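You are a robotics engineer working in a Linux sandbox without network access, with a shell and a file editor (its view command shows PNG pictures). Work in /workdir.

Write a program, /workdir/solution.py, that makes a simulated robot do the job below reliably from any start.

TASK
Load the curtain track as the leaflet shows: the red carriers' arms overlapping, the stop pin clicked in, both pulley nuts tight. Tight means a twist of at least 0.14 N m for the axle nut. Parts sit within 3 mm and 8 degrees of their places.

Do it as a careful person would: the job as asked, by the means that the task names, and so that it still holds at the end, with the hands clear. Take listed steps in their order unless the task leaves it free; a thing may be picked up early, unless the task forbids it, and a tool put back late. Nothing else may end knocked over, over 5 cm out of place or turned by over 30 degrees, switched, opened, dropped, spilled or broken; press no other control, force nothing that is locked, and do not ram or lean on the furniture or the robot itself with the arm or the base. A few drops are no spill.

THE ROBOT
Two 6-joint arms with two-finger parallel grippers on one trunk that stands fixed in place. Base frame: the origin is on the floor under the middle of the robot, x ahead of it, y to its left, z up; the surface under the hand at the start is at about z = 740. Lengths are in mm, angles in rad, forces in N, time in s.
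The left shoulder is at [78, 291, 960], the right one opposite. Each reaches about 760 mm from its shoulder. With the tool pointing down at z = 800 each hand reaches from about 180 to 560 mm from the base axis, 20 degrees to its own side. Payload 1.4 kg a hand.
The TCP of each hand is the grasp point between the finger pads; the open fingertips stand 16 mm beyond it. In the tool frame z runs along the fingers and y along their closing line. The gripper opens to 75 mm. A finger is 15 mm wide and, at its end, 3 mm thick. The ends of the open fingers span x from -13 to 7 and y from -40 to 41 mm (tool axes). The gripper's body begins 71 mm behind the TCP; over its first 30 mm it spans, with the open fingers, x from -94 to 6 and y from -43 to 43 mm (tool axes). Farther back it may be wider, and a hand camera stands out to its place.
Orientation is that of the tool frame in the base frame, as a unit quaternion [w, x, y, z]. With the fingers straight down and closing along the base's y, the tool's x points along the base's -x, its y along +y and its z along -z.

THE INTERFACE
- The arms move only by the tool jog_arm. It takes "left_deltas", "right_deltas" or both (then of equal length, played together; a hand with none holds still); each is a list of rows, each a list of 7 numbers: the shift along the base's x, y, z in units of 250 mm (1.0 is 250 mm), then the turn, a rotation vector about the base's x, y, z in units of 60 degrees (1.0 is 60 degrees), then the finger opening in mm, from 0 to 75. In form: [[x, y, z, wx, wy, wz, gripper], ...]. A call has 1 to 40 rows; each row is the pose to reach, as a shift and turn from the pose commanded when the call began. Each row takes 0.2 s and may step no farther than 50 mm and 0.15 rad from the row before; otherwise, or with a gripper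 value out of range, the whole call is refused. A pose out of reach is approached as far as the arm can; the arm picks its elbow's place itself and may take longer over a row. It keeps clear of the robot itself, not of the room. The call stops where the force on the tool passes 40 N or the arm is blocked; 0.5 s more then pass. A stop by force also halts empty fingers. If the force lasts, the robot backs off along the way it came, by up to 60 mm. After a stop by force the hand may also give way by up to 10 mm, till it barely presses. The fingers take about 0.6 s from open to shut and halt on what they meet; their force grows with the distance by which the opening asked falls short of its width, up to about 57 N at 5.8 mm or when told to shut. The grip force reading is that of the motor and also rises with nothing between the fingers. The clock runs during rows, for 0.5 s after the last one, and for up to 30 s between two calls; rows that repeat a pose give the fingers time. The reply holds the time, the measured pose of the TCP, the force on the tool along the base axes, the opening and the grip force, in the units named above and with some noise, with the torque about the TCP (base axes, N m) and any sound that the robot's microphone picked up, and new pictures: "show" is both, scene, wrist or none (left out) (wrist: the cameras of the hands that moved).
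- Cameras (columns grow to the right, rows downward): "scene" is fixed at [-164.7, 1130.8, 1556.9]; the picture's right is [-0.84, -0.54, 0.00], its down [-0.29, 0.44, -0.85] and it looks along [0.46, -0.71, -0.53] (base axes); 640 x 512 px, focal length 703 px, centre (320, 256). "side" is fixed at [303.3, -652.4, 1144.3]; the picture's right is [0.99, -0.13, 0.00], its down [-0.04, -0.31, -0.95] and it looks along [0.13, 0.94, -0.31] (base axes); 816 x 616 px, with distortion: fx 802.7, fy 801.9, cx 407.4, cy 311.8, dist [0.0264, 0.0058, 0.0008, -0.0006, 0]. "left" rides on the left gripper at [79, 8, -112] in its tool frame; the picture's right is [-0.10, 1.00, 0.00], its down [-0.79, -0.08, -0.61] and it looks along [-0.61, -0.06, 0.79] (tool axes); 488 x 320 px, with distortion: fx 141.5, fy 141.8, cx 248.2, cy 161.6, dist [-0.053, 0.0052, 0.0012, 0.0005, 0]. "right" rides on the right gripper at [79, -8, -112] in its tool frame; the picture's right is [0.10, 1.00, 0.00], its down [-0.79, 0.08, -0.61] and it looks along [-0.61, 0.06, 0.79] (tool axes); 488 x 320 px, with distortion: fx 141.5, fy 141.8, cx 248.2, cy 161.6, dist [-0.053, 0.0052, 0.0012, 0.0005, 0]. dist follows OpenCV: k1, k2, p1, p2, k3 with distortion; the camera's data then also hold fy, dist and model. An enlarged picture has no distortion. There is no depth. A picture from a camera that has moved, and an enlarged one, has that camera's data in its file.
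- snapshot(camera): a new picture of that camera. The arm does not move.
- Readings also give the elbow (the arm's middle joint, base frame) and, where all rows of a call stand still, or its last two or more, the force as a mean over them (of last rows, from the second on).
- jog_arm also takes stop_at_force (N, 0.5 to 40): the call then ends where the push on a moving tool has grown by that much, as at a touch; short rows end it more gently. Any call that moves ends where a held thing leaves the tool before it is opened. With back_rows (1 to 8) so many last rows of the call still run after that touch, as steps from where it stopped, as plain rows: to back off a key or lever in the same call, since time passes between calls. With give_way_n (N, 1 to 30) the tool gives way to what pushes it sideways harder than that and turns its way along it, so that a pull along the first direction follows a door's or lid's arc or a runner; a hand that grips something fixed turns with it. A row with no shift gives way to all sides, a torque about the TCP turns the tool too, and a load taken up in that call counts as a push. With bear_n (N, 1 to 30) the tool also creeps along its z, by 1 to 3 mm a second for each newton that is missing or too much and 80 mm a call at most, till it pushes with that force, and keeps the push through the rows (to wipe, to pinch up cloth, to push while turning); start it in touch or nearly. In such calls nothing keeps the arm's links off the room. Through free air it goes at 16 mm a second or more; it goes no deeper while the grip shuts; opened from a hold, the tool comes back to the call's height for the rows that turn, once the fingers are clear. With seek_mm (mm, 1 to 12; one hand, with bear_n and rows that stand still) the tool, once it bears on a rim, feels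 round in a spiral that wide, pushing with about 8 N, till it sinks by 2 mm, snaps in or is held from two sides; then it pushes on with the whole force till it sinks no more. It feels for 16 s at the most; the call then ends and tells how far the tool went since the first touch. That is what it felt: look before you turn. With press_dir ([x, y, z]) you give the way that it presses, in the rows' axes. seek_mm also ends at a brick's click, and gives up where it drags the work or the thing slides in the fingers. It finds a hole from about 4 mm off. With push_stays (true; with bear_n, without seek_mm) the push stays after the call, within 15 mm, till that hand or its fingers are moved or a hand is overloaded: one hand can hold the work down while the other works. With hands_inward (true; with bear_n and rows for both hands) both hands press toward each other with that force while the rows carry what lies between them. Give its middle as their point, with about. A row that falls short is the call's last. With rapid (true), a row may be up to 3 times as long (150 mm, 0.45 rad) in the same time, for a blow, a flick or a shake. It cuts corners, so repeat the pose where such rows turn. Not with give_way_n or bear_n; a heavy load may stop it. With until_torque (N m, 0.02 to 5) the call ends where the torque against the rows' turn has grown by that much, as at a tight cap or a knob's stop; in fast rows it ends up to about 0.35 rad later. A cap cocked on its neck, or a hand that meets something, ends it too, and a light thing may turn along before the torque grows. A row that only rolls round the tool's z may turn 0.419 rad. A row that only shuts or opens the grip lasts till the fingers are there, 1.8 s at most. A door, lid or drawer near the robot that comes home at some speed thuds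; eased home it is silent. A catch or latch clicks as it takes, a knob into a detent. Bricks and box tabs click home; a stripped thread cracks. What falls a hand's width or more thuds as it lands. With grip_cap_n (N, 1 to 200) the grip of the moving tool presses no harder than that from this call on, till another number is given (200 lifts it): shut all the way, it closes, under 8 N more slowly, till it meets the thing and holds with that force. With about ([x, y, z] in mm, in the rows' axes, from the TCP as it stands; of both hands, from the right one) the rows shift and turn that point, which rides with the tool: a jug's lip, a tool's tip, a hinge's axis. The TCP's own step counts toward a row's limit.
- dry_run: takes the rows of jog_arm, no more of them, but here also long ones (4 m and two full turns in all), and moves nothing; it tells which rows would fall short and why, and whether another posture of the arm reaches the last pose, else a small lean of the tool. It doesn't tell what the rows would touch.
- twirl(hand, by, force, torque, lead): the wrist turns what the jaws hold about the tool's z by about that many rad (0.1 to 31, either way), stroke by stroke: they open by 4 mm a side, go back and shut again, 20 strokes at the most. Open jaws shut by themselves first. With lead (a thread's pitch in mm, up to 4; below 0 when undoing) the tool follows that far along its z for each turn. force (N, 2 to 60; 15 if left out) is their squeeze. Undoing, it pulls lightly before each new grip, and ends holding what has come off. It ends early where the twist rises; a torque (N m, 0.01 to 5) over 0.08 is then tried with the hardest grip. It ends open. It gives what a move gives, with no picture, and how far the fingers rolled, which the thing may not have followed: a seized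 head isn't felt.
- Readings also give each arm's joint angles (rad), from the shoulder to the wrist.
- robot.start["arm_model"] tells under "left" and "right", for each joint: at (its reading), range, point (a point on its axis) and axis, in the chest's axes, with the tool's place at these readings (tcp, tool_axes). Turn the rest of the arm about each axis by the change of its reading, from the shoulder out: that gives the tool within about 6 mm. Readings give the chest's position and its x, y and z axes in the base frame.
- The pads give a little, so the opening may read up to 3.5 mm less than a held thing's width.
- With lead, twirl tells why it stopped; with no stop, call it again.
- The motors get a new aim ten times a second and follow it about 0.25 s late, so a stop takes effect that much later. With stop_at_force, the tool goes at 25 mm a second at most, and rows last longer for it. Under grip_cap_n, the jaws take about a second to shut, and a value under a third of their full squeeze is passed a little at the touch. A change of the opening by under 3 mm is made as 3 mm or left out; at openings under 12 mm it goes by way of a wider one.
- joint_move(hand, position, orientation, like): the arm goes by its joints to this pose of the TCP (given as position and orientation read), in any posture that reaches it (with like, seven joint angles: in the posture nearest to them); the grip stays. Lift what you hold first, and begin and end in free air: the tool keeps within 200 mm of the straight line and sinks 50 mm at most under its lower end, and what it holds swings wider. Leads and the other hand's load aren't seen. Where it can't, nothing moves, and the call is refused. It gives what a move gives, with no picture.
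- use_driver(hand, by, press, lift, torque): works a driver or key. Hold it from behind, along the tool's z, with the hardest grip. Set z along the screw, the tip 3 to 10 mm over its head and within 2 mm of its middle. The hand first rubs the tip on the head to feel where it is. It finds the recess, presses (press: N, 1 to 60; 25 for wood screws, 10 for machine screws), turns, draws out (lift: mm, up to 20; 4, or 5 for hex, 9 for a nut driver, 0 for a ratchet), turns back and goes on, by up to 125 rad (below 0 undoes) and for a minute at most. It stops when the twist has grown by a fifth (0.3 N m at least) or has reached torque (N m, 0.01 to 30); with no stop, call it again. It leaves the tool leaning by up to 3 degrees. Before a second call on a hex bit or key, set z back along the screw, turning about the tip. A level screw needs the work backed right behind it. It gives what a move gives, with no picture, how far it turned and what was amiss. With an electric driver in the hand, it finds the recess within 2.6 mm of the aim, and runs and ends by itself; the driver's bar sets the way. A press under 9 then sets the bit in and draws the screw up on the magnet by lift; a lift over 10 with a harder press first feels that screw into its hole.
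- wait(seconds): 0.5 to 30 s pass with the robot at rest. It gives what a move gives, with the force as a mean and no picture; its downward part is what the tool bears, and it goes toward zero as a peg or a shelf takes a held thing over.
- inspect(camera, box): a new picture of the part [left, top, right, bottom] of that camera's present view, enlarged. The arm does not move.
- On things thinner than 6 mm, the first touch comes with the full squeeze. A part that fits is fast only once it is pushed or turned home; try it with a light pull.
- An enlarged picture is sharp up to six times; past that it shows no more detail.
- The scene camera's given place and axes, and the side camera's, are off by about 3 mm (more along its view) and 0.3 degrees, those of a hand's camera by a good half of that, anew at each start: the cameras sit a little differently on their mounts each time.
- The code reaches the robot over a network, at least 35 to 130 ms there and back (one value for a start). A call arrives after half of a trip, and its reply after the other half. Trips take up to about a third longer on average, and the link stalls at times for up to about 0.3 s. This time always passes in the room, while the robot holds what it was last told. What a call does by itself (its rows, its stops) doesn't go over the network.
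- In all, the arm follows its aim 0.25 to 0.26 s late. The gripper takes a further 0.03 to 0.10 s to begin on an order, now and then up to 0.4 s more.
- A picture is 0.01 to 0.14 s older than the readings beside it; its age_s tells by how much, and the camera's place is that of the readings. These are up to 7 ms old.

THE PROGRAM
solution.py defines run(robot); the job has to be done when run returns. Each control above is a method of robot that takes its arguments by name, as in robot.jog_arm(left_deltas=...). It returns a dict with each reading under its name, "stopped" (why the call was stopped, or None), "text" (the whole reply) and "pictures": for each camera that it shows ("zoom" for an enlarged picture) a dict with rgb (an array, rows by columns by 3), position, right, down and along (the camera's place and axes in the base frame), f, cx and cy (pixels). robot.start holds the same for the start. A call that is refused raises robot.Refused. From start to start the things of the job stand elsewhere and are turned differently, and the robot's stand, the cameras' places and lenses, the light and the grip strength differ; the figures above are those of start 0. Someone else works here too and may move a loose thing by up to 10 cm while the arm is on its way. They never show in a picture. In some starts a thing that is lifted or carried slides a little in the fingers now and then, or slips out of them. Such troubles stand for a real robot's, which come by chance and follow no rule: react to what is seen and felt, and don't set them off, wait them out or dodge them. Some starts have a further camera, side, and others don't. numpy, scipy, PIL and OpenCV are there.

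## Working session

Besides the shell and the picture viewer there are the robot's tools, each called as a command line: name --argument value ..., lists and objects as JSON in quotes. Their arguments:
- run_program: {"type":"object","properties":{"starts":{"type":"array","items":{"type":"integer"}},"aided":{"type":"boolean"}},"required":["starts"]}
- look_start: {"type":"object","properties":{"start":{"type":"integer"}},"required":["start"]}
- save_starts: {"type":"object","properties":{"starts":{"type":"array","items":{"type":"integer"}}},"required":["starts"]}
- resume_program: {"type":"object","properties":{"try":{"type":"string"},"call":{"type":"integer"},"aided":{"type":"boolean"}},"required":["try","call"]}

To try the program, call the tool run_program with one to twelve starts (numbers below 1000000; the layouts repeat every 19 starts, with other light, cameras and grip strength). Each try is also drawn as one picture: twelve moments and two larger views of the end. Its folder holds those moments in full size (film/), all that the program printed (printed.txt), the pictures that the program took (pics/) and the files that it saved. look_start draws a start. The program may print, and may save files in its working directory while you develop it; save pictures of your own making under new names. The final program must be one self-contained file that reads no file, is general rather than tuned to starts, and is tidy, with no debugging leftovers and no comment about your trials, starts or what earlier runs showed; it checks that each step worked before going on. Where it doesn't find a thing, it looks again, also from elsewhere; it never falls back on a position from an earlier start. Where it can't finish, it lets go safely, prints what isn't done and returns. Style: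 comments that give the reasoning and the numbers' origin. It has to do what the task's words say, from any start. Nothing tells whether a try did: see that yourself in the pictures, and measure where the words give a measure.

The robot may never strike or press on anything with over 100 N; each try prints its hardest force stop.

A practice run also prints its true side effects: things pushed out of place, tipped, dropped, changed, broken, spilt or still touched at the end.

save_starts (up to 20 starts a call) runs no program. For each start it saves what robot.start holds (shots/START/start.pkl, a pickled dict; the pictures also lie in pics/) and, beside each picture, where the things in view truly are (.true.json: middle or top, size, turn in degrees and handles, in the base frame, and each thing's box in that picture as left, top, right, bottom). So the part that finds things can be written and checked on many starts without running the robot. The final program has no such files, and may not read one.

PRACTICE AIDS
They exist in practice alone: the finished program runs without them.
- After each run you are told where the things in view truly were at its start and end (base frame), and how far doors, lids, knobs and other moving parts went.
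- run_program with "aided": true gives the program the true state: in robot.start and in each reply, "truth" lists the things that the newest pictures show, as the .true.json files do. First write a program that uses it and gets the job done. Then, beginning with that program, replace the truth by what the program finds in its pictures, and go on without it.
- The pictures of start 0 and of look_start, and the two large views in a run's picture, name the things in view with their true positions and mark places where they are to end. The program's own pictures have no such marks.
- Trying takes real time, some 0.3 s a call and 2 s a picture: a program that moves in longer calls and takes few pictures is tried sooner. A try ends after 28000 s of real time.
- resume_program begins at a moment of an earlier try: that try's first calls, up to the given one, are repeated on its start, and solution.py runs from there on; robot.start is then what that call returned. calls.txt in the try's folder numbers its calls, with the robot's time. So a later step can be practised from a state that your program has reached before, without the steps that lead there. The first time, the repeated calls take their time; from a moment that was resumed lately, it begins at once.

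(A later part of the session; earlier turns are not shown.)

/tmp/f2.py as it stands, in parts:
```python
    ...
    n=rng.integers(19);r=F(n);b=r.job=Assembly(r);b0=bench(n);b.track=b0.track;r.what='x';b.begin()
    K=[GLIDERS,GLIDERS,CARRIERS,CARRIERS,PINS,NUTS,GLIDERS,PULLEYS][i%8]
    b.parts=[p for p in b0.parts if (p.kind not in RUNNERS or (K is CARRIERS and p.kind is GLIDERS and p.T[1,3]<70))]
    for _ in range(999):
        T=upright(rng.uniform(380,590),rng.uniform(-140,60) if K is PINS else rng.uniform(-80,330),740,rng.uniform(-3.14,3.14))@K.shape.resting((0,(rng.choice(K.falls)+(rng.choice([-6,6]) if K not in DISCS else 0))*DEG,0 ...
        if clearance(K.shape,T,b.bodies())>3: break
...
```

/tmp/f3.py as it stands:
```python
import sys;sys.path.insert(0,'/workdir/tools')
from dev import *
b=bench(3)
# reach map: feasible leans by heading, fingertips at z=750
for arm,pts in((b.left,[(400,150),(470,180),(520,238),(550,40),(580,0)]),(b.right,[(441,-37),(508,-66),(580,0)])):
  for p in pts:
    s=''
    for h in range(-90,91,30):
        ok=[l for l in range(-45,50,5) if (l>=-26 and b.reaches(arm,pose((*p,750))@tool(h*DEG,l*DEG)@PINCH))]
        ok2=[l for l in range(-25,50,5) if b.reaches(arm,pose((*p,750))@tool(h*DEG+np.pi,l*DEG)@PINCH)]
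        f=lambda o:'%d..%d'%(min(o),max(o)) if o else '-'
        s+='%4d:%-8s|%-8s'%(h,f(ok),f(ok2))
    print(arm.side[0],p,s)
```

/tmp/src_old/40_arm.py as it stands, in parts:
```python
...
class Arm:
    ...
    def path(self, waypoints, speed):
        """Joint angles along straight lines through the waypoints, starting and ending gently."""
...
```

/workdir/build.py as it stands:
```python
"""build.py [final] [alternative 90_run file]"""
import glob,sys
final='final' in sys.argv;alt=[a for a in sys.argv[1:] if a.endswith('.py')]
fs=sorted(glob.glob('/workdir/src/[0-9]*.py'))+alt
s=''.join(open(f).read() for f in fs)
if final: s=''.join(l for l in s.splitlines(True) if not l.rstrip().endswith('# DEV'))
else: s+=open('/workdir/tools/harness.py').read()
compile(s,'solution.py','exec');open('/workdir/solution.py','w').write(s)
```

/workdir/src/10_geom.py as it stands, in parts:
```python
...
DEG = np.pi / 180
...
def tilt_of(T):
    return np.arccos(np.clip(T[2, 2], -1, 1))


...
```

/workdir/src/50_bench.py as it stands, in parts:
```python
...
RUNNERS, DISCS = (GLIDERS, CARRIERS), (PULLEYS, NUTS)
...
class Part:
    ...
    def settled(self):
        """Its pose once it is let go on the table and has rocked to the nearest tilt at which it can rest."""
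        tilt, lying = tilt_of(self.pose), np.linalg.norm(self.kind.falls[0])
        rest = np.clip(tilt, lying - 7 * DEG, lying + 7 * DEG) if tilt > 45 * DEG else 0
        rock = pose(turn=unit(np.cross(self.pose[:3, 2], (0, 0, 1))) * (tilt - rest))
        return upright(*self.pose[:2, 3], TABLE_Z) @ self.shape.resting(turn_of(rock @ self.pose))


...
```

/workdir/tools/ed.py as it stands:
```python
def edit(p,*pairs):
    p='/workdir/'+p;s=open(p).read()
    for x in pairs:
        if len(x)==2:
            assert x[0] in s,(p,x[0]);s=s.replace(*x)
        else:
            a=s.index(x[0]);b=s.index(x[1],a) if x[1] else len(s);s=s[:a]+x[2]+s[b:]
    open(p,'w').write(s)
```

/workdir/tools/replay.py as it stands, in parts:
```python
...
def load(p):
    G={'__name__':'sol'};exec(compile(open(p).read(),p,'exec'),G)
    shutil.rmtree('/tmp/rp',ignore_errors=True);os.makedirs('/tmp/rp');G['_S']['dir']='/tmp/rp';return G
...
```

```bash
cd /workdir && export OMP_NUM_THREADS=1 && sed -e 's/K=\[GLIDERS,GLIDERS,CARRIERS,CARRIERS,PINS,NUTS,GLIDERS,PULLEYS\]\[i%8\]/K=[GLIDERS,GLIDERS,CARRIERS,CARRIERS,PINS,NUTS,GLIDERS,PULLEYS][i%(4 if len(sys.argv)>3 else 8)];f=K.falls[-1 if len(sys.argv)>3 else rng.integers(len(K.falls))]/' -e 's/K.shape.resting((0,(rng.choice(K.falls)+(rng.choice(\[-6,6\]) if K not in DISCS else 0))\*DEG,0))/K.shape.resting(f+unit(f)*(rng.choice([-6,6]) if K not in DISCS and f[0]==0 else 0)*DEG)/' /tmp/f2.py > /tmp/f3.py && (timeout 500 python /tmp/f3.py 1 16 n > /tmp/o1 2>&1 & timeout 500 python /tmp/f3.py 2 16 > /tmp/o2 2>&1; wait); cut -c1-170 /tmp/o1 /tmp/o2
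```

```text
glider [580. -21.] tip 71 97: Tr40/w26 D40/t97 Tl48/w6 D-48/t0 Tl38/w20 cpu 10 []
glider [445.  94.] tip 28 97: Tl-8/w6 D60/t28 Tl38/w20 cpu 2 []
carrier [495. -69.] tip -179 103: Tr48/w6 D-44/t10 Tl38/w20 cpu 5 []
carrier [493.  55.] tip -166 103: Tl48/w6 D-44/t10 Tl38/w20 cpu 2 []
glider [475. -25.] tip -125 97: Tr48/w6 D-48/t0 Tl38/w20 cpu 17 []
glider [423.  28.] tip 0 97: Tl6/w6 D6/t96 Tl48/w6 D-48/t0 Tl38/w20 cpu 11 []
carrier [482. 322.] tip -104 103: Tl48/w6 D-44/t10 Tl38/w20 cpu 3 []
carrier [414. 318.] tip 96 103: Tl41/w6 D-51/t10 Tl37/w20 cpu 3 []
glider [511. 238.] tip -49 97: Tl48/w13 D48/t96 Tl26/w6 D-49/t20 Tl38/w20 cpu 12 []
glider [573. -64.] tip -80 97: Tr48/w13 D47/t96 Tr48/w6 D-48/t0 Tl37/w20 cpu 27 []
carrier [393. 183.] tip -143 103: Tl48/w6 D-44/t10 Tl38/w20 cpu 3 []
carrier [505.  27.] tip -148 103: Tl48/w6 D-44/t10 Tl38/w20 cpu 3 []
glider [487. 229.] tip 143 97: Tl48/w6 D-48/t0 Tl37/w20 cpu 3 []
glider [552. 200.] tip 13 97: FAIL no hand can take the glider where it is cpu 9 []
carrier [548.  -2.] tip -61 103: Tr48/w13 D47/t102 Tr48/w6 D-43/t10 Tl38/w20 cpu 12 []
carrier [479.  32.] tip -87 103: Tl13/w6 D13/t102 Tl48/w6 D-43/t10 Tl38/w20 cpu 98 []
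glider [443. 254.] tip -147 91: Tl48/w20 D-42/t0 Tl37/w20 cpu 23 []
glider [419. -57.] tip -171 97: Tr48/w6 D-48/t0 Tl37/w20 cpu 14 []
carrier [523.  81.] tip -113 101: Tl13/w20 D12/t100 Tl48/w20 D-52/t0 Tl38/w20 cpu 35 []
carrier [487. 285.] tip -81 103: Tl-15/w20 D60/t28 Tl38/w20 cpu 3 []
stop pin [479.  -1.] tip 39 174: Tl48/w20 D-32/t105 Tl48/w20 D47/t96 Tl48/w20 D47/t96 Tl48/w20 D47/t96 Tl48/w20 D47/t96 Tl48/w20 D47/t96 FAIL the stop pin cannot be gripp
nut [422. 283.] tip 65 90: Tl-22/w26 D48/t20 Tl37/w26 cpu 2 []
glider [515.  87.] tip -84 97: Tr48/w6 D-48/t0 Tl38/w20 cpu 19 []
pulley [509. 260.] tip -1 90: Tl-8/w14 D-8/t89 Tl48/w48 D-31/t9 Tl38/w48 cpu 19 []
glider [451. 134.] tip -102 103: Tl-28/w20 D64/t10 Tl37/w20 cpu 4 []
glider [388. 208.] tip -16 91: Tl-15/w20 D56/t20 Tl38/w20 cpu 3 []
carrier [461. 319.] tip 33 101: Tl20/w20 D19/t101 Tl-22/w20 D59/t20 Tl37/w20 cpu 11 []
carrier [418. 168.] tip -49 103: Tl-8/w6 D-7/t102 Tl-28/w6 D62/t10 Tl38/w20 cpu 10 []
stop pin [ 555. -120.] tip -18 96: Tr20/w20 D19/t96 Tr48/w38 D47/t96 Tr48/w38 D47/t96 Tr48/w38 D47/t96 Tr48/w38 D47/t96 Tr48/w38 D47/t96 FAIL the stop pin cannot be gripp
nut [486. 304.] tip 90 180: Tl48/w26 D-36/t95 Tl-28/w26 D46/t19 Tl38/w26 cpu 7 []
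glider [510. 128.] tip 167 103: Tl48/w20 D-44/t10 Tl37/w20 cpu 14 []
pulley [442. 300.] tip 102 90: Tl48/w48 D-32/t9 Tl37/w48 cpu 14 []
```

```bash
cd /workdir && export OMP_NUM_THREADS=1 && cat > /tmp/e2.py <<'EOF'
import sys; sys.path.insert(0,'tools')
from ed import edit
edit('src/50_bench.py',
('''        tilt, lying = tilt_of(self.pose), np.linalg.norm(self.kind.falls[0])
        rest = np.clip(tilt, lying - 7 * DEG, lying + 7 * DEG) if tilt > 45 * DEG else 0
''','''        tilt, most = tilt_of(self.pose), 104 if self.kind in RUNNERS else 90  # a runner's eye may sink to the table
        rest = np.clip(tilt, 90 * DEG, most * DEG) if tilt > 45 * DEG else 0
'''))
EOF
python /tmp/e2.py && python build.py && sed -i 's/if K not in DISCS and f/if K in RUNNERS and f/' /tmp/f3.py && (timeout 550 python /tmp/f3.py 3 16 > /tmp/o1 2>&1 & timeout 550 python /tmp/f3.py 2 16 > /tmp/o2 2>&1; wait); cut -c1-170 /tmp/o1 /tmp/o2 | grep "pin\|FAIL"
```

```text
carrier [581.  37.] tip 53 101: FAIL no hand can take the carrier where it is cpu 9 []
stop pin [ 441. -140.] tip 170 180: Tl48/w20 D-27/t104 Tl48/w20 D-41/t0 Tr49/w20 cpu 21 []
glider [552.  96.] tip 3 97: FAIL no hand can take the glider where it is cpu 5 []
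stop pin [498. -60.] tip 41 90: Tr13/w20 D12/t90 Tl48/w20 D-41/t0 Tr49/w20 cpu 14 []
glider [573.   4.] tip 126 103: FAIL no hand can take the glider where it is cpu 7 []
stop pin [479.  -1.] tip -141 180: Tl48/w20 D-27/t104 Tl48/w20 D-41/t0 Tr49/w20 cpu 29 []
stop pin [ 555. -120.] tip -18 90: Tr20/w20 D19/t90 Tl48/w20 D-41/t0 Tr50/w20 cpu 21 []
```

```bash
cd /workdir && export OMP_NUM_THREADS=1 && CHECK=1 timeout 500 python tools/fake.py 17 3 | uniq | cut -c1-200; grep -c INJECT solution.py
```

```text
17 left: [] sim 551 calls 336 cpu 34 {'stop pin': 1.5}
3 left: [] sim 556 calls 340 cpu 27 {}
0
```

run_program --starts '[100,101,102,103,104,105,106,107,108,109,110,111]'

```text
start 100: the program ran to its end; ended at 1650 s after 1355 calls; force stops 0; side effects: none; picture: runs/035_start100/film.png
truly, at the start (base frame, mm): curtain glider middle [413.0, 160.0, 767.0], turned -105.0 degrees; curtain glider middle [362.0, 52.0, 767.0], turned -93.0 degrees; curtain glider middle [535.0, 50.0, 767.0], turned -73.0 degrees; curtain glider middle [454.0, -145.0, 767.0], turned -110.0 degrees; master carrier middle [405.0, 241.0, 767.0], turned -66.0 degrees; master carrier middle [516.0, 256.0, 767.0], turned 63.0 degrees; curtain glider middle [490.0, 142.0, 767.0], turned -101.0 degrees; curtain glider middle [449.0, 69.0, 767.0], turned -78.0 degrees; curtain glider middle [588.0, -48.0, 767.0], turned -79.0 degrees; curtain glider middle [463.0, 17.0, 767.0], turned -95.0 degrees; cord pulley middle [519.0, 374.0, 747.0], turned -110.0 degrees; cord pulley middle [582.0, 515.0, 747.0], turned -72.0 degrees; stop pin middle [602.0, -130.0, 763.0], turned -90.0 degrees; axle nut middle [422.0, 394.0, 747.0], turned -155.0 degrees; axle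 nut middle [371.0, 454.0, 747.0], turned 148.0 degrees
truly, at the end (base frame, mm): curtain glider middle [577.0, 389.0, 808.0], turned -90.0 degrees; curtain glider middle [577.0, 297.0, 808.0], turned -90.0 degrees; curtain glider middle [577.0, 178.0, 808.0], turned -90.0 degrees; curtain glider middle [576.0, 84.0, 808.0], turned -90.0 degrees; master carrier middle [578.0, 247.0, 808.0], turned -90.0 degrees; master carrier middle [578.0, 227.0, 808.0], turned 90.0 degrees; curtain glider middle [577.0, 358.0, 808.0], turned -90.0 degrees; curtain glider middle [578.0, 327.0, 808.0], turned -91.0 degrees; curtain glider middle [577.0, 115.0, 808.0], turned -89.0 degrees; curtain glider middle [577.0, 147.0, 808.0], turned -91.0 degrees; cord pulley middle [628.0, 85.0, 788.0], turned -108.0 degrees; cord pulley middle [629.0, 375.0, 788.0], turned -92.0 degrees; stop pin middle [577.0, 66.0, 793.0], turned -34.0 degrees; axle nut middle [629.0, 85.0, 803.0], turned 173.0 degrees; axle nut middle [629.0, 375.0, 803.0], turned 120.0 degrees
The curtain track is loaded.

start 101: the program ran to its end; ended at 1898 s after 1638 calls; force stops 0; side effects: none; picture: runs/035_start101/film.png
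truly, at the start (base frame, mm): curtain glider middle [530.0, 226.0, 767.0], turned -87.0 degrees; curtain glider middle [422.0, 53.0, 767.0], turned -105.0 degrees; curtain glider middle [415.0, -14.0, 767.0], turned -81.0 degrees; curtain glider middle [421.0, -115.0, 767.0], turned -68.0 degrees; master carrier middle [476.0, 401.0, 767.0], turned -71.0 degrees; master carrier middle [402.0, 238.0, 767.0], turned 72.0 degrees; curtain glider middle [430.0, 130.0, 767.0], turned -113.0 degrees; curtain glider middle [489.0, 168.0, 767.0], turned -104.0 degrees; curtain glider middle [518.0, 81.0, 767.0], turned -88.0 degrees; curtain glider middle [522.0, -30.0, 767.0], turned -102.0 degrees; cord pulley middle [556.0, 454.0, 747.0], turned -54.0 degrees; cord pulley middle [436.0, 518.0, 747.0], turned -67.0 degrees; stop pin middle [602.0, -130.0, 763.0], turned -90.0 degrees; axle nut middle [384.0, 368.0, 747.0], turned 174.0 degrees; axle nut middle [387.0, 454.0, 747.0], turned 151.0 degrees
truly, at the end (base frame, mm): curtain glider middle [577.0, 389.0, 808.0], turned -90.0 degrees; curtain glider middle [577.0, 297.0, 808.0], turned -90.0 degrees; curtain glider middle [577.0, 177.0, 808.0], turned -89.0 degrees; curtain glider middle [577.0, 115.0, 808.0], turned -89.0 degrees; master carrier middle [578.0, 248.0, 808.0], turned -90.0 degrees; master carrier middle [578.0, 226.0, 808.0], turned 89.0 degrees; curtain glider middle [576.0, 85.0, 808.0], turned 90.0 degrees; curtain glider middle [576.0, 358.0, 808.0], turned -90.0 degrees; curtain glider middle [577.0, 327.0, 808.0], turned -90.0 degrees; curtain glider middle [577.0, 146.0, 808.0], turned -90.0 degrees; cord pulley middle [630.0, 85.0, 788.0], turned 5.0 degrees; cord pulley middle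 [629.0, 375.0, 788.0], turned -93.0 degrees; stop pin middle [577.0, 66.0, 793.0], turned -34.0 degrees; axle nut middle [629.0, 85.0, 803.0], turned 143.0 degrees; axle nut middle [629.0, 375.0, 803.0], turned 119.0 degrees
runner 3 (a glider): the left arm was stopped: stopped in row 5 (left hand): the held thing left the tool; the commanded pose is now the measured one
The curtain track is loaded.

start 102: the program ran to its end; ended at 1060 s after 917 calls; force stops 0; side effects: none; picture: runs/035_start102/film.png
truly, at the start (base frame, mm): curtain glider middle [414.0, 141.0, 767.0], turned -109.0 degrees; curtain glider middle [367.0, 59.0, 767.0], turned -86.0 degrees; curtain glider middle [528.0, 19.0, 767.0], turned -118.0 degrees; curtain glider middle [466.0, -156.0, 767.0], turned -72.0 degrees; master carrier middle [533.0, 238.0, 767.0], turned -122.0 degrees; master carrier middle [430.0, 247.0, 767.0], turned 92.0 degrees; curtain glider middle [508.0, 158.0, 767.0], turned -67.0 degrees; curtain glider middle [419.0, 74.0, 767.0], turned -91.0 degrees; curtain glider middle [491.0, 74.0, 767.0], turned -66.0 degrees; curtain glider middle [564.0, -60.0, 767.0], turned -60.0 degrees; cord pulley middle [510.0, 388.0, 747.0], turned -82.0 degrees; cord pulley middle [497.0, 530.0, 747.0], turned -73.0 degrees; stop pin middle [602.0, -130.0, 763.0], turned -90.0 degrees; axle nut middle [424.0, 370.0, 747.0], turned -152.0 degrees; axle nut middle [400.0, 424.0, 747.0], turned 171.0 degrees
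truly, at the end (base frame, mm): curtain glider middle [577.0, 358.0, 808.0], turned -90.0 degrees; curtain glider middle [578.0, 178.0, 808.0], turned -91.0 degrees; curtain glider middle [577.0, 146.0, 808.0], turned -91.0 degrees; curtain glider middle [577.0, 84.0, 808.0], turned -91.0 degrees; master carrier middle [577.0, 247.0, 808.0], turned -90.0 degrees; master carrier middle [577.0, 227.0, 808.0], turned 90.0 degrees; curtain glider middle [576.0, 389.0, 808.0], turned -91.0 degrees; curtain glider middle [578.0, 297.0, 808.0], turned -90.0 degrees; curtain glider middle [577.0, 327.0, 808.0], turned -90.0 degrees; curtain glider middle [576.0, 115.0, 808.0], turned -91.0 degrees; cord pulley middle [590.0, 384.0, 747.0], turned -83.0 degrees; cord pulley middle [629.0, 375.0, 788.0], turned -100.0 degrees; stop pin middle [577.0, 66.0, 793.0], turned -33.0 degrees; axle nut middle [424.0, 370.0, 747.0], turned -152.0 degrees; axle nut middle [400.0, 424.0, 747.0], turned 171.0 degrees
pulley 2: a pulley is no longer where it was
pulley 2: no pulley is to be seen
pulley 2: no pulley is to be seen
pulley 2: no pulley is to be seen
pulley 2: no pulley is to be seen
pulley 2: no pulley is to be seen
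pulley 2: no pulley is to be seen
pulley 2: no pulley is to be seen
Not done: pulley 2, axle nut 1, axle nut 2, last check of the runners' places

start 103: the program ran to its end; ended at 1553 s after 1316 calls; force stops 0; side effects: none; picture: runs/035_start103/film.png
truly, at the start (base frame, mm): curtain glider middle [524.0, 66.0, 767.0], turned -92.0 degrees; curtain glider middle [384.0, 116.0, 767.0], turned -73.0 degrees; curtain glider middle [390.0, 39.0, 767.0], turned -66.0 degrees; curtain glider middle [417.0, -122.0, 767.0], turned -91.0 degrees; master carrier middle [519.0, 278.0, 767.0], turned -90.0 degrees; master carrier middle [472.0, 316.0, 767.0], turned 92.0 degrees; curtain glider middle [461.0, 191.0, 767.0], turned -115.0 degrees; curtain glider middle [602.0, 13.0, 767.0], turned -111.0 degrees; curtain glider middle [548.0, -72.0, 767.0], turned -122.0 degrees; curtain glider middle [481.0, -120.0, 767.0], turned -78.0 degrees; cord pulley middle [574.0, 472.0, 747.0], turned -77.0 degrees; cord pulley middle [474.0, 440.0, 747.0], turned -103.0 degrees; stop pin middle [602.0, -130.0, 763.0], turned -90.0 degrees; axle nut middle [404.0, 412.0, 747.0], turned 155.0 degrees; axle nut middle [379.0, 361.0, 747.0], turned -163.0 degrees
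truly, at the end (base frame, mm): curtain glider middle [578.0, 328.0, 808.0], turned -90.0 degrees; curtain glider middle [576.0, 359.0, 808.0], turned -91.0 degrees; curtain glider middle [578.0, 297.0, 808.0], turned -91.0 degrees; curtain glider middle [576.0, 85.0, 808.0], turned -90.0 degrees; master carrier middle [578.0, 247.0, 808.0], turned -91.0 degrees; master carrier middle [577.0, 226.0, 808.0], turned 89.0 degrees; curtain glider middle [576.0, 389.0, 808.0], turned -90.0 degrees; curtain glider middle [577.0, 177.0, 808.0], turned -92.0 degrees; curtain glider middle [577.0, 146.0, 808.0], turned -90.0 degrees; curtain glider middle [577.0, 116.0, 808.0], turned -90.0 degrees; cord pulley middle [629.0, 375.0, 788.0], turned -69.0 degrees; cord pulley middle [629.0, 85.0, 788.0], turned -119.0 degrees; stop pin middle [577.0, 66.0, 793.0], turned -33.0 degrees; axle nut middle [629.0, 375.0, 803.0], turned 142.0 degrees; axle nut middle [629.0, 85.0, 803.0], turned 169.0 degrees
The curtain track is loaded.

start 104: the program ran to its end; ended at 434 s after 389 calls; force stops 0; side effects: none; picture: runs/035_start104/film.png
truly, at the start (base frame, mm): curtain glider middle [474.0, 198.0, 767.0], turned -73.0 degrees; curtain glider middle [523.0, 112.0, 767.0], turned -125.0 degrees; curtain glider middle [371.0, 110.0, 767.0], turned -63.0 degrees; curtain glider middle [486.0, -136.0, 767.0], turned -109.0 degrees; master carrier middle [399.0, 269.0, 767.0], turned -110.0 degrees; master carrier middle [605.0, 215.0, 767.0], turned 83.0 degrees; curtain glider middle [436.0, 135.0, 767.0], turned -91.0 degrees; curtain glider middle [420.0, 193.0, 767.0], turned -102.0 degrees; curtain glider middle [409.0, 13.0, 767.0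], turned -81.0 degrees; curtain glider middle [528.0, 25.0, 767.0], turned -100.0 degrees; cord pulley middle [536.0, 425.0, 747.0], turned -83.0 degrees; cord pulley middle [514.0, 506.0, 747.0], turned -97.0 degrees; stop pin middle [602.0, -130.0, 763.0], turned -90.0 degrees; axle nut middle [429.0, 343.0, 747.0], turned -176.0 degrees; axle nut middle [383.0, 450.0, 747.0], turned -173.0 degrees
truly, at the end (base frame, mm): curtain glider middle [577.0, 388.0, 808.0], turned -91.0 degrees; curtain glider middle [577.0, 297.0, 808.0], turned -88.0 degrees; curtain glider middle [371.0, 110.0, 767.0], turned -63.0 degrees; curtain glider middle [486.0, -136.0, 767.0], turned -109.0 degrees; master carrier middle [577.0, 246.0, 808.0], turned -92.0 degrees; master carrier middle [605.0, 215.0, 767.0], turned 83.0 degrees; curtain glider middle [578.0, 327.0, 808.0], turned -90.0 degrees; curtain glider middle [576.0, 358.0, 808.0], turned -91.0 degrees; curtain glider middle [409.0, 13.0, 767.0], turned -81.0 degrees; curtain glider middle [528.0, 25.0, 767.0], turned -100.0 degrees; cord pulley middle [536.0, 425.0, 747.0], turned -83.0 degrees; cord pulley middle [514.0, 506.0, 747.0], turned -97.0 degrees; stop pin middle [602.0, -130.0, 763.0], turned -90.0 degrees; axle nut middle [429.0, 343.0, 747.0], turned -176.0 degrees; axle nut middle [383.0, 450.0, 747.0], turned -173.0 degrees
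runner 6 (a carrier): no hand can take the carrier where it is
runner 6 (a carrier): no hand can take the carrier where it is
runner 6 (a carrier): no hand can take the carrier where it is
runner 6 (a carrier): no hand can take the carrier where it is
runner 6 (a carrier): no hand can take the carrier where it is
runner 6 (a carrier): no hand can take the carrier where it is
runner 6 (a carrier): no hand can take the carrier where it is
runner 6 (a carrier): no hand can take the carrier where it is
Not done: runner 6 (a carrier), runner 7 (a glider), runner 8 (a glider), runner 9 (a glider), runner 10 (a glider), stop pin, runners' places behind the pin, pulley 1, pulley 2, axle nut 1, axle nut 2, last check of the runners' places

start 105: the program ran to its end; ended at 1710 s after 1480 calls; force stops 0; side effects: none; picture: runs/035_start105/film.png
truly, at the start (base frame, mm): curtain glider middle [409.0, 134.0, 767.0], turned -95.0 degrees; curtain glider middle [396.0, 64.0, 767.0], turned -112.0 degrees; curtain glider middle [530.0, -115.0, 767.0], turned -86.0 degrees; curtain glider middle [372.0, -88.0, 767.0], turned -106.0 degrees; master carrier middle [389.0, 238.0, 767.0], turned -84.0 degrees; master carrier middle [542.0, 242.0, 767.0], turned 114.0 degrees; curtain glider middle [485.0, 178.0, 767.0], turned -105.0 degrees; curtain glider middle [496.0, 91.0, 767.0], turned -58.0 degrees; curtain glider middle [438.0, -25.0, 767.0], turned -72.0 degrees; curtain glider middle [514.0, -10.0, 767.0], turned -121.0 degrees; cord pulley middle [571.0, 485.0, 747.0], turned -68.0 degrees; cord pulley middle [540.0, 413.0, 747.0], turned -90.0 degrees; stop pin middle [602.0, -130.0, 763.0], turned -90.0 degrees; axle nut middle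 [407.0, 361.0, 747.0], turned -162.0 degrees; axle nut middle [404.0, 449.0, 747.0], turned -173.0 degrees
truly, at the end (base frame, mm): curtain glider middle [576.0, 357.0, 808.0], turned -90.0 degrees; curtain glider middle [577.0, 297.0, 808.0], turned -89.0 degrees; curtain glider middle [576.0, 85.0, 808.0], turned -90.0 degrees; curtain glider middle [577.0, 116.0, 808.0], turned -89.0 degrees; master carrier middle [578.0, 248.0, 808.0], turned -91.0 degrees; master carrier middle [578.0, 226.0, 808.0], turned 90.0 degrees; curtain glider middle [576.0, 389.0, 808.0], turned -91.0 degrees; curtain glider middle [577.0, 327.0, 808.0], turned -90.0 degrees; curtain glider middle [577.0, 146.0, 808.0], turned -90.0 degrees; curtain glider middle [576.0, 177.0, 808.0], turned -90.0 degrees; cord pulley middle [628.0, 375.0, 788.0], turned -66.0 degrees; cord pulley middle [629.0, 85.0, 788.0], turned -65.0 degrees; stop pin middle [577.0, 66.0, 793.0], turned -28.0 degrees; axle nut middle [629.0, 85.0, 803.0], turned 165.0 degrees; axle nut middle [629.0, 375.0, 803.0], turned 167.0 degrees
axle nut 2: the left arm cannot follow its path
The curtain track is loaded.

start 106: the program ran to its end; ended at 1531 s after 1325 calls; force stops 0; side effects: none; picture: runs/035_start106/film.png
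truly, at the start (base frame, mm): curtain glider middle [431.0, 220.0, 767.0], turned -95.0 degrees; curtain glider middle [371.0, 209.0, 767.0], turned -103.0 degrees; curtain glider middle [526.0, 87.0, 767.0], turned -109.0 degrees; curtain glider middle [363.0, 61.0, 767.0], turned -95.0 degrees; master carrier middle [420.0, 321.0, 767.0], turned -79.0 degrees; master carrier middle [484.0, 281.0, 767.0], turned 83.0 degrees; curtain glider middle [435.0, 131.0, 767.0], turned -78.0 degrees; curtain glider middle [544.0, 12.0, 767.0], turned -111.0 degrees; curtain glider middle [604.0, -3.0, 767.0], turned -102.0 degrees; curtain glider middle [474.0, -81.0, 767.0], turned -103.0 degrees; cord pulley middle [490.0, 420.0, 747.0], turned -68.0 degrees; cord pulley middle [583.0, 554.0, 747.0], turned -114.0 degrees; stop pin middle [602.0, -130.0, 763.0], turned -90.0 degrees; axle nut middle [366.0, 382.0, 747.0], turned -175.0 degrees; axle nut middle [502.0, 556.0, 747.0], turned -146.0 degrees
truly, at the end (base frame, mm): curtain glider middle [576.0, 389.0, 808.0], turned -90.0 degrees; curtain glider middle [577.0, 359.0, 808.0], turned -90.0 degrees; curtain glider middle [578.0, 297.0, 808.0], turned -90.0 degrees; curtain glider middle [578.0, 177.0, 808.0], turned -90.0 degrees; master carrier middle [578.0, 247.0, 808.0], turned -90.0 degrees; master carrier middle [578.0, 226.0, 808.0], turned 89.0 degrees; curtain glider middle [577.0, 328.0, 808.0], turned -90.0 degrees; curtain glider middle [576.0, 146.0, 808.0], turned -90.0 degrees; curtain glider middle [576.0, 116.0, 808.0], turned -91.0 degrees; curtain glider middle [576.0, 85.0, 808.0], turned -90.0 degrees; cord pulley middle [630.0, 85.0, 788.0], turned -67.0 degrees; cord pulley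 middle [629.0, 376.0, 788.0], turned -136.0 degrees; stop pin middle [577.0, 66.0, 793.0], turned -36.0 degrees; axle nut middle [629.0, 85.0, 803.0], turned 152.0 degrees; axle nut middle [629.0, 375.0, 803.0], turned -178.0 degrees
The curtain track is loaded.

start 107: the program ran to its end; ended at 1655 s after 1431 calls; force stops 0; side effects: none; picture: runs/035_start107/film.png
truly, at the start (base frame, mm): curtain glider middle [450.0, 251.0, 767.0], turned -73.0 degrees; curtain glider middle [376.0, 124.0, 767.0], turned -80.0 degrees; curtain glider middle [424.0, 2.0, 767.0], turned -112.0 degrees; curtain glider middle [438.0, -145.0, 767.0], turned -82.0 degrees; master carrier middle [393.0, 294.0, 767.0], turned -102.0 degrees; master carrier middle [530.0, 206.0, 767.0], turned 72.0 degrees; curtain glider middle [426.0, 176.0, 767.0], turned -114.0 degrees; curtain glider middle [476.0, 80.0, 767.0], turned -116.0 degrees; curtain glider middle [532.0, 28.0, 767.0], turned -87.0 degrees; curtain glider middle [524.0, -118.0, 767.0], turned -58.0 degrees; cord pulley middle [554.0, 444.0, 747.0], turned -76.0 degrees; cord pulley middle [499.0, 522.0, 747.0], turned -62.0 degrees; stop pin middle [602.0, -130.0, 763.0], turned -90.0 degrees; axle nut middle [374.0, 372.0, 747.0], turned -180.0 degrees; axle nut middle [400.0, 464.0, 747.0], turned -171.0 degrees
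truly, at the end (base frame, mm): curtain glider middle [577.0, 388.0, 808.0], turned -93.0 degrees; curtain glider middle [576.0, 327.0, 808.0], turned -90.0 degrees; curtain glider middle [577.0, 145.0, 808.0], turned -91.0 degrees; curtain glider middle [576.0, 84.0, 808.0], turned -92.0 degrees; master carrier middle [577.0, 247.0, 808.0], turned -90.0 degrees; master carrier middle [578.0, 226.0, 808.0], turned 88.0 degrees; curtain glider middle [576.0, 358.0, 808.0], turned -90.0 degrees; curtain glider middle [576.0, 297.0, 808.0], turned -90.0 degrees; curtain glider middle [577.0, 177.0, 808.0], turned -91.0 degrees; curtain glider middle [577.0, 115.0, 808.0], turned -90.0 degrees; cord pulley middle [629.0, 85.0, 788.0], turned -37.0 degrees; cord pulley middle [629.0, 375.0, 788.0], turned -68.0 degrees; stop pin middle [577.0, 66.0, 793.0], turned -33.0 degrees; axle nut middle [629.0, 85.0, 803.0], turned 145.0 degrees; axle nut middle [629.0, 375.0, 803.0], turned 164.0 degrees
The curtain track is loaded.

start 108: the program ran to its end; ended at 1635 s after 1363 calls; force stops 0; side effects: none; picture: runs/035_start108/film.png
truly, at the start (base frame, mm): curtain glider middle [384.0, 162.0, 767.0], turned -110.0 degrees; curtain glider middle [416.0, 55.0, 767.0], turned -105.0 degrees; curtain glider middle [401.0, 1.0, 767.0], turned -85.0 degrees; curtain glider middle [533.0, -60.0, 767.0], turned -61.0 degrees; master carrier middle [373.0, 317.0, 767.0], turned -105.0 degrees; master carrier middle [523.0, 245.0, 767.0], turned 102.0 degrees; curtain glider middle [429.0, 276.0, 767.0], turned -69.0 degrees; curtain glider middle [467.0, 150.0, 767.0], turned -81.0 degrees; curtain glider middle [482.0, 21.0, 767.0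], turned -55.0 degrees; curtain glider middle [519.0, -112.0, 767.0], turned -81.0 degrees; cord pulley middle [522.0, 412.0, 747.0], turned -122.0 degrees; cord pulley middle [593.0, 538.0, 747.0], turned -114.0 degrees; stop pin middle [602.0, -130.0, 763.0], turned -90.0 degrees; axle nut middle [413.0, 396.0, 747.0], turned 152.0 degrees; axle nut middle [387.0, 516.0, 747.0], turned -171.0 degrees
truly, at the end (base frame, mm): curtain glider middle [577.0, 358.0, 808.0], turned -90.0 degrees; curtain glider middle [578.0, 296.0, 808.0], turned -90.0 degrees; curtain glider middle [578.0, 146.0, 808.0], turned -90.0 degrees; curtain glider middle [577.0, 115.0, 808.0], turned -90.0 degrees; master carrier middle [578.0, 247.0, 808.0], turned -90.0 degrees; master carrier middle [578.0, 226.0, 808.0], turned 90.0 degrees; curtain glider middle [577.0, 389.0, 808.0], turned -89.0 degrees; curtain glider middle [578.0, 328.0, 808.0], turned -91.0 degrees; curtain glider middle [576.0, 177.0, 808.0], turned -90.0 degrees; curtain glider middle [577.0, 85.0, 808.0], turned -90.0 degrees; cord pulley middle [630.0, 85.0, 788.0], turned -136.0 degrees; cord pulley middle [629.0, 375.0, 788.0], turned -137.0 degrees; stop pin middle [577.0, 66.0, 793.0], turned -35.0 degrees; axle nut middle [629.0, 375.0, 803.0], turned 139.0 degrees; axle nut middle [629.0, 85.0, 803.0], turned 125.0 degrees
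axle nut 2: the nut is the other way up
The curtain track is loaded.

start 109: the program ran to its end; ended at 1647 s after 1458 calls; force stops 0; side effects: none; picture: runs/035_start109/film.png
truly, at the start (base frame, mm): curtain glider middle [466.0, 263.0, 767.0], turned -65.0 degrees; curtain glider middle [436.0, 205.0, 767.0], turned -89.0 degrees; curtain glider middle [422.0, -25.0, 767.0], turned -113.0 degrees; curtain glider middle [517.0, -123.0, 767.0], turned -79.0 degrees; master carrier middle [390.0, 276.0, 767.0], turned -64.0 degrees; master carrier middle [532.0, 205.0, 767.0], turned 61.0 degrees; curtain glider middle [431.0, 135.0, 767.0], turned -117.0 degrees; curtain glider middle [502.0, 69.0, 767.0], turned -106.0 degrees; curtain glider middle [535.0, -36.0, 767.0], turned -123.0 degrees; curtain glider middle [442.0, 47.0, 767.0], turned -92.0 degrees; cord pulley middle [513.0, 380.0, 747.0], turned -117.0 degrees; cord pulley middle [595.0, 479.0, 747.0], turned -103.0 degrees; stop pin middle [602.0, -130.0, 763.0], turned -90.0 degrees; axle nut middle [399.0, 345.0, 747.0], turned -160.0 degrees; axle nut middle [412.0, 416.0, 747.0], turned 169.0 degrees
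truly, at the end (base frame, mm): curtain glider middle [577.0, 388.0, 808.0], turned -91.0 degrees; curtain glider middle [576.0, 358.0, 808.0], turned -90.0 degrees; curtain glider middle [576.0, 146.0, 808.0], turned -91.0 degrees; curtain glider middle [576.0, 86.0, 808.0], turned -90.0 degrees; master carrier middle [578.0, 247.0, 808.0], turned -91.0 degrees; master carrier middle [578.0, 226.0, 808.0], turned 89.0 degrees; curtain glider middle [576.0, 327.0, 808.0], turned -90.0 degrees; curtain glider middle [576.0, 297.0, 808.0], turned -90.0 degrees; curtain glider middle [577.0, 116.0, 808.0], turned -91.0 degrees; curtain glider middle [576.0, 177.0, 808.0], turned -91.0 degrees; cord pulley middle [629.0, 85.0, 788.0], turned -122.0 degrees; cord pulley middle [629.0, 375.0, 788.0], turned -97.0 degrees; stop pin middle [577.0, 66.0, 793.0], turned -33.0 degrees; axle nut middle [629.0, 85.0, 803.0], turned 170.0 degrees; axle nut middle [629.0, 375.0, 803.0], turned 162.0 degrees
stop pin: the pin did not pass the slot
The curtain track is loaded.

start 110: the program ran to its end; ended at 212 s after 68 calls; force stops 0; side effects: none; picture: runs/035_start110/film.png
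truly, at the start (base frame, mm): curtain glider middle [377.0, 166.0, 767.0], turned -65.0 degrees; curtain glider middle [372.0, 78.0, 767.0], turned -96.0 degrees; curtain glider middle [399.0, -4.0, 767.0], turned -79.0 degrees; curtain glider middle [516.0, -127.0, 767.0], turned -77.0 degrees; master carrier middle [413.0, 257.0, 767.0], turned -89.0 degrees; master carrier middle [531.0, 227.0, 767.0], turned 88.0 degrees; curtain glider middle [432.0, 141.0, 767.0], turned -118.0 degrees; curtain glider middle [491.0, 50.0, 767.0], turned -80.0 degrees; curtain glider middle [557.0, -53.0, 767.0], turned -107.0 degrees; curtain glider middle [456.0, -10.0, 767.0], turned -68.0 degrees; cord pulley middle [518.0, 385.0, 747.0], turned -98.0 degrees; cord pulley middle [505.0, 504.0, 747.0], turned -59.0 degrees; stop pin middle [602.0, -130.0, 763.0], turned -90.0 degrees; axle nut middle [371.0, 337.0, 747.0], turned -146.0 degrees; axle nut middle [404.0, 536.0, 747.0], turned -163.0 degrees
truly, at the end (base frame, mm): curtain glider middle [377.0, 166.0, 767.0], turned -65.0 degrees; curtain glider middle [372.0, 78.0, 767.0], turned -96.0 degrees; curtain glider middle [399.0, -4.0, 767.0], turned -79.0 degrees; curtain glider middle [516.0, -127.0, 767.0], turned -77.0 degrees; master carrier middle [413.0, 257.0, 767.0], turned -89.0 degrees; master carrier middle [531.0, 227.0, 767.0], turned 88.0 degrees; curtain glider middle [432.0, 141.0, 767.0], turned -118.0 degrees; curtain glider middle [491.0, 50.0, 767.0], turned -80.0 degrees; curtain glider middle [557.0, -53.0, 767.0], turned -107.0 degrees; curtain glider middle [456.0, -10.0, 767.0], turned -68.0 degrees; cord pulley middle [518.0, 385.0, 747.0], turned -98.0 degrees; cord pulley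 middle [505.0, 504.0, 747.0], turned -59.0 degrees; stop pin middle [602.0, -130.0, 763.0], turned -90.0 degrees; axle nut middle [371.0, 337.0, 747.0], turned -146.0 degrees; axle nut middle [404.0, 536.0, 747.0], turned -163.0 degrees
finding the track: the track is not to be seen
finding the track: the track is not to be seen
finding the track: the track is not to be seen
finding the track: the track is not to be seen
finding the track: the track is not to be seen
finding the track: the track is not to be seen
finding the track: the track is not to be seen
finding the track: the track is not to be seen
Not done: finding the track, runner 1 (a glider), runner 2 (a glider), runner 3 (a glider), runner 4 (a glider), runner 5 (a carrier), runner 6 (a carrier), runner 7 (a glider), runner 8 (a glider), runner 9 (a glider), runner 10 (a glider), stop pin, runners' places behind the pin, pulley 1, pulley 2, axle nut 1, axle nut 2, last check of the runners' places

start 111: the program ran to its end; ended at 1731 s after 1451 calls; force stops 0; side effects: none; picture: runs/035_start111/film.png
truly, at the start (base frame, mm): curtain glider middle [521.0, 222.0, 767.0], turned -112.0 degrees; curtain glider middle [516.0, 30.0, 767.0], turned -85.0 degrees; curtain glider middle [379.0, 46.0, 767.0], turned -121.0 degrees; curtain glider middle [363.0, -95.0, 767.0], turned -96.0 degrees; master carrier middle [383.0, 257.0, 767.0], turned -108.0 degrees; master carrier middle [457.0, 244.0, 767.0], turned 101.0 degrees; curtain glider middle [436.0, 149.0, 767.0], turned -115.0 degrees; curtain glider middle [483.0, 87.0, 767.0], turned -110.0 degrees; curtain glider middle [571.0, -72.0, 767.0], turned -81.0 degrees; curtain glider middle [521.0, -134.0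, 767.0], turned -122.0 degrees; cord pulley middle [523.0, 413.0, 747.0], turned -73.0 degrees; cord pulley middle [400.0, 359.0, 747.0], turned -95.0 degrees; stop pin middle [602.0, -130.0, 763.0], turned -90.0 degrees; axle nut middle [426.0, 433.0, 747.0], turned -165.0 degrees; axle nut middle [370.0, 454.0, 747.0], turned -170.0 degrees
truly, at the end (base frame, mm): curtain glider middle [577.0, 388.0, 808.0], turned -92.0 degrees; curtain glider middle [576.0, 177.0, 808.0], turned -90.0 degrees; curtain glider middle [576.0, 296.0, 808.0], turned -90.0 degrees; curtain glider middle [577.0, 115.0, 808.0], turned -91.0 degrees; master carrier middle [577.0, 247.0, 808.0], turned -90.0 degrees; master carrier middle [578.0, 226.0, 808.0], turned 90.0 degrees; curtain glider middle [577.0, 358.0, 808.0], turned -90.0 degrees; curtain glider middle [576.0, 327.0, 808.0], turned -90.0 degrees; curtain glider middle [577.0, 146.0, 808.0], turned -91.0 degrees; curtain glider middle [577.0, 85.0, 808.0], turned -90.0 degrees; cord pulley middle [630.0, 375.0, 788.0], turned -78.0 degrees; cord pulley middle [629.0, 85.0, 788.0], turned -85.0 degrees; stop pin middle [577.0, 66.0, 793.0], turned -41.0 degrees; axle nut middle [629.0, 85.0, 803.0], turned 158.0 degrees; axle nut middle [629.0, 375.0, 803.0], turned 167.0 degrees
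The curtain track is loaded.
```

```bash
cd /workdir && head -8 runs/035_start110/dev.txt; grep -h " track s" runs/035_start*/dev.txt runs/02[89]*/dev.txt | awk '{print $4,$NF}' | sort | uniq -c | tr '\n' ';'; ls runs/035_start110/pics | head; echo; awk '/STEP pulley 1/{f=1} f' runs/035_start102/dev.txt | grep -v "sight\|held\|aim" | cut -d' ' -f1,3- | cut -c1-110 | head -70
```

```text
0 0s STEP finding the track 
3 4s   move 8 [-0.3 0.8 0.3] [-1.7 -0.4 -1.1] 
4 6s   move 9 [0.4 -1.2 -0.6] [-0.8 1.1 -1.1] 
5 6s track scene [575.8 49.8] -0.01 0.53 
6 6s track side [714.1 371.3] 0.20 0.29 
7 6s track scene [576.2 49.9] -0.00 0.54 
8 6s track side [699.1 370.4] 0.15 0.28 
8 6s FAILURE the track is not to be seen 
      1 scene 0.50;      1 scene 0.52;      3 scene 0.53;     13 scene 0.54;      2 scene 0.69;      3 scene 0.70;      2 scene 0.71;      3 scene 0.74;      3 scene 0.76;      1 scene 0.77;      4 scene 0.78;      7 scene 0.79;      3 scene 0.80;      1 scene 0.81;      2 scene 0.83;      2 side 0.26;      2 side 0.27;      4 side 0.28;      5 side 0.29;      3 side 0.30;      1 side 0.70;      1 side 0.73;000_left.json
000_left.png
000_right.json
000_right.png
000_scene.json
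000_scene.png
000_side.json
000_side.png
006_scene.json
006_scene.png

718 STEP pulley 1 
720 TAKE left pulley [505.8 538.1 740.0] -1.12 5.98 16.00 6.00 
721   move 18 [-0.7 -1.3 -1.9] [-0.3 -0.8 1.1] 
723 part [0.7 -0.5 -0.5 -0.1 0.1 0.7] 0.87 232 #344
724   move 2 [-0.1 -0.4 -0.3] [0.4 0.9 0.7] 
725   move 4 [-0.5 -0.4 -0.7] [-1.4 0.1 -0.6] 
727 part [0.5 -0.2 -0.3 0.0 0.1 0.5] 0.86 352 #346
728   fingers 0 45.20 
729   move 6 [-0.6 -0.1 -0.7] [1.5 0.3 -0.9] 
731 AT [-81.0 485.2 68.7] [0.8 0.1] 0.07 
732   move 6 [-0.5 0.9 -0.6] [1.9 1.1 -0.4] 
733   move 4 [-1.1 0.1 0.5] [-1.1 -0.3 -1.7] 
734   move 7 [-1.0 2.0 2.0] [-0.4 -0.7 0.0] 
736 AT [51.4 331.8 85.8] [-0.0 -0.0] -26.56 
737   move 4 [-0.8 1.3 0.9] [-0.3 1.0 0.3] 
741 AT [51.1 330.0 72.8] [-0.1 0.2] -26.85 
742   move 5 [-0.5 1.0 0.8] [-0.7 0.2 1.0] 
745 AT [51.9 330.5 54.6] [0.0 0.4] -26.95 
746   move 5 [-0.7 0.7 0.8] [-0.1 -0.8 0.3] 
747   fingers 60.00 60.10 
748   move 5 [-1.6 -0.2 -2.2] [-0.8 0.4 -0.5] 
749   move 2 [-0.4 0.9 -1.8] [-0.6 1.2 0.0] 
751 part [-0.0 0.4 -0.6 0.1 0.1 0.0] 0.73 83 #356
751 PULLEY [52.0 330.4 39.4] 
751 STEP pulley 2 
753 TAKE left pulley [519.9 395.1 740.0] -2.12 5.98 16.00 6.00 
754   move 3 [1.5 0.2 -1.2] [-0.4 -0.1 -0.1] 
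755   move 9 [0.1 -1.2 -1.1] [-0.1 0.5 0.6] 
757 part [26.2 -0.3 0.1 0.0 0.0 -1.4] 0.10 220 #358
757 FAILURE a pulley is no longer where it was 
760   move 3 [0.4 -0.4 1.7] [1.2 0.2 -0.9] 
761   move 10 [-0.9 -0.2 2.5] [-0.2 0.2 0.0] 
762   move 10 [-0.5 -0.3 -0.0] [-3.2 -1.6 -1.1] 
765   move 18 [2.1 -0.0 -0.8] [-0.8 -0.5 -0.6] 
768   move 18 [1.5 -0.8 2.6] [1.4 0.4 0.5] 
769   move 7 [-1.2 1.4 -0.5] [-2.7 1.3 -1.3] 
772   move 7 [-0.5 0.3 -1.1] [-1.3 -0.4 -0.7] 
775   move 16 [1.0 -0.8 0.3] [-0.6 0.1 0.2] 
778   move 16 [-0.6 -1.5 0.1] [-2.2 -0.1 -2.3] 
780 FAILURE no pulley is to be seen 
783   move 6 [-0.3 0.1 1.2] [1.1 0.9 0.6] 
784   move 12 [0.1 2.2 -0.1] [-2.9 -1.6 -1.5] 
787   move 24 [3.1 -0.2 0.1] [-2.7 -1.1 -0.7] 
790   move 18 [1.0 -1.4 2.3] [0.3 0.3 -0.8] 
791   move 6 [0.5 -1.3 -0.1] [-1.8 0.4 -1.2] 
794   move 7 [0.9 -0.1 0.3] [-0.4 0.3 -0.4] 
797   move 16 [1.0 -1.8 -1.0] [-0.7 0.3 0.4] 
800   move 16 [-0.9 -0.3 -0.2] [-3.2 -2.2 -1.6] 
802 FAILURE no pulley is to be seen 
805   move 7 [1.1 -0.7 2.1] [0.3 0.3 0.7] 
806   move 11 [1.4 -0.1 0.5] [-2.6 -1.5 -0.6] 
809   move 24 [3.1 -0.0 1.6] [-1.5 -0.4 0.5] 
812   move 18 [2.1 -2.4 3.1] [0.4 -0.6 0.4] 
813   move 7 [-0.0 -0.5 -0.4] [-2.3 0.7 -1.4] 
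816   move 7 [0.4 2.0 -1.8] [-1.2 0.8 -1.7] 
819   move 16 [-0.3 -2.0 -1.1] [-3.1 1.3 -0.9] 
822   move 16 [0.8 -0.4 1.0] [2.3 1.1 0.6] 
824 FAILURE no pulley is to be seen 
827   move 7 [0.6 0.7 1.0] [0.5 0.8 0.2] 
828   move 11 [-0.1 0.3 0.7] [-3.5 -1.4 -1.5] 
831   move 18 [1.3 -1.1 -2.4] [1.1 1.5 0.7] 
834   move 18 [-0.3 0.3 1.9] [0.2 0.2 -0.5] 
835   move 6 [0.1 1.5 0.6] [-2.3 -0.3 -1.0] 
838   move 7 [-0.3 1.2 0.5] [-2.4 0.4 -0.1] 
841   move 16 [2.4 -0.9 -0.2] [0.3 -0.3 0.7] 
844   move 16 [-0.2 0.5 1.4] [0.6 0.3 0.9] 
846 FAILURE no pulley is to be seen 
849   move 7 [0.0 -0.2 0.8] [1.7 1.7 0.4] 
850   move 11 [0.5 0.7 1.1] [-2.5 -1.8 -0.2] 
853   move 18 [1.9 -0.4 -1.5] [0.1 0.1 -0.3] 
```

```bash
cd /workdir && cat tools/mont.py | head -30; ls runs/035_start102/pics | grep png | awk -F_ '$1>=757 && $1<=782' | tr '\n' ' '; python - <<'EOF'
import cv2,numpy as np
a=cv2.imread('/workdir/runs/035_start110/pics/006_scene.png');import glob
b=cv2.imread(sorted(glob.glob('/workdir/runs/035_start110/pics/*side.png'))[1]);b=cv2.resize(b,(678,512))
cv2.imwrite('/workdir/pics/m.png',np.hstack([a,b]))
EOF
```

```text
import sys,glob
from PIL import Image, ImageDraw
# usage: mont.py out cols width files...
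out,cols,w=sys.argv[1],int(sys.argv[2]),int(sys.argv[3])
fs=sys.argv[4:]
ims=[Image.open(f).convert('RGB') for f in fs]
ims=[i.resize((w,round(i.height*w/i.width)),Image.LANCZOS) if i.width!=w else i for i in ims]
h=max(i.height for i in ims)
W=Image.new('RGB',(w*cols,h*((len(ims)+cols-1)//cols)))
for k,(i,f) in enumerate(zip(ims,fs)):
    ImageDraw.Draw(i).text((2,2),f.split('/')[-1][:-4],fill=(255,255,0))
    W.paste(i,((k%cols)*w,(k//cols)*h))
W.save(out)
757_left.png 758_zoom.png 760_left.png 761_zoom.png 763_left.png 764_zoom.png 768_left.png 769_zoom.png 772_left.png 773_zoom.png 776_left.png 777_zoom.png 781_left.png 782_zoom.png 
```

View /workdir/pics/m.png

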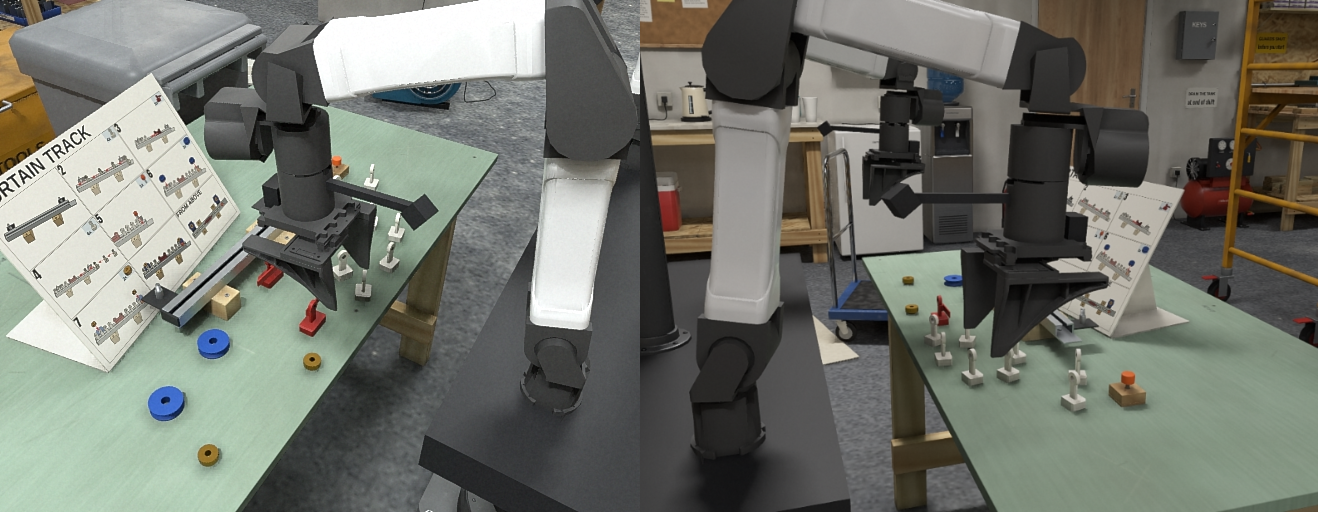

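```bash
cd /workdir && python tools/mont.py pics/m.png 3 488 runs/035_start102/pics/{757_left,776_left,777_zoom,782_zoom}.png runs/035_start104/pics/000_{scene,left}.png; grep "spot 5\|TAKE\|FAIL" runs/035_start104/dev.txt | head -12 | cut -c1-110; ls shots | tr '\n' ' '; python - <<'EOF'
import json,glob
for s in (9,28,47,66,85):
    for f in glob.glob('/workdir/shots/%d/pics/*scene.true.json'%s):
        d=json.load(open(f)); L=d if isinstance(d,list) else d.get('things',d)
        print(s,[t.get('middle') for t in L if 'carrier' in str(t.get('name'))])
EOF
```

```text
28 44s spot 5 [409.3 268.3 739.7] -19.25 0.00 0.02 3.83 0.83 
28 44s spot 5 [606.9 196.7 739.7] -76.15 0.00 0.01 0.53 0.54 
28 44s TAKE left glider [481.3 187.3 740.0] 17.55 5.35 16.00 6.00 
98 141s TAKE left glider [427.7 182.3 740.0] -11.28 5.87 16.00 6.00 
155 196s TAKE left glider [444.1 124.2 740.0] -0.87 5.53 16.00 6.00 
239 270s TAKE left glider [531.2 102.2 740.0] -34.30 0.47 9.00 3.60 
294 324s TAKE left carrier [409.3 268.3 740.0] -19.25 5.72 16.00 6.00 
370 391s FAILURE no hand can take the carrier where it is 
372 396s FAILURE no hand can take the carrier where it is 
374 401s FAILURE no hand can take the carrier where it is 
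376 405s FAILURE no hand can take the carrier where it is 
378 410s FAILURE no hand can take the carrier where it is 
0 1 10 11 12 13 14 15 16 17 18 2 3 4 5 6 7 8 9 9 [None, None]
```

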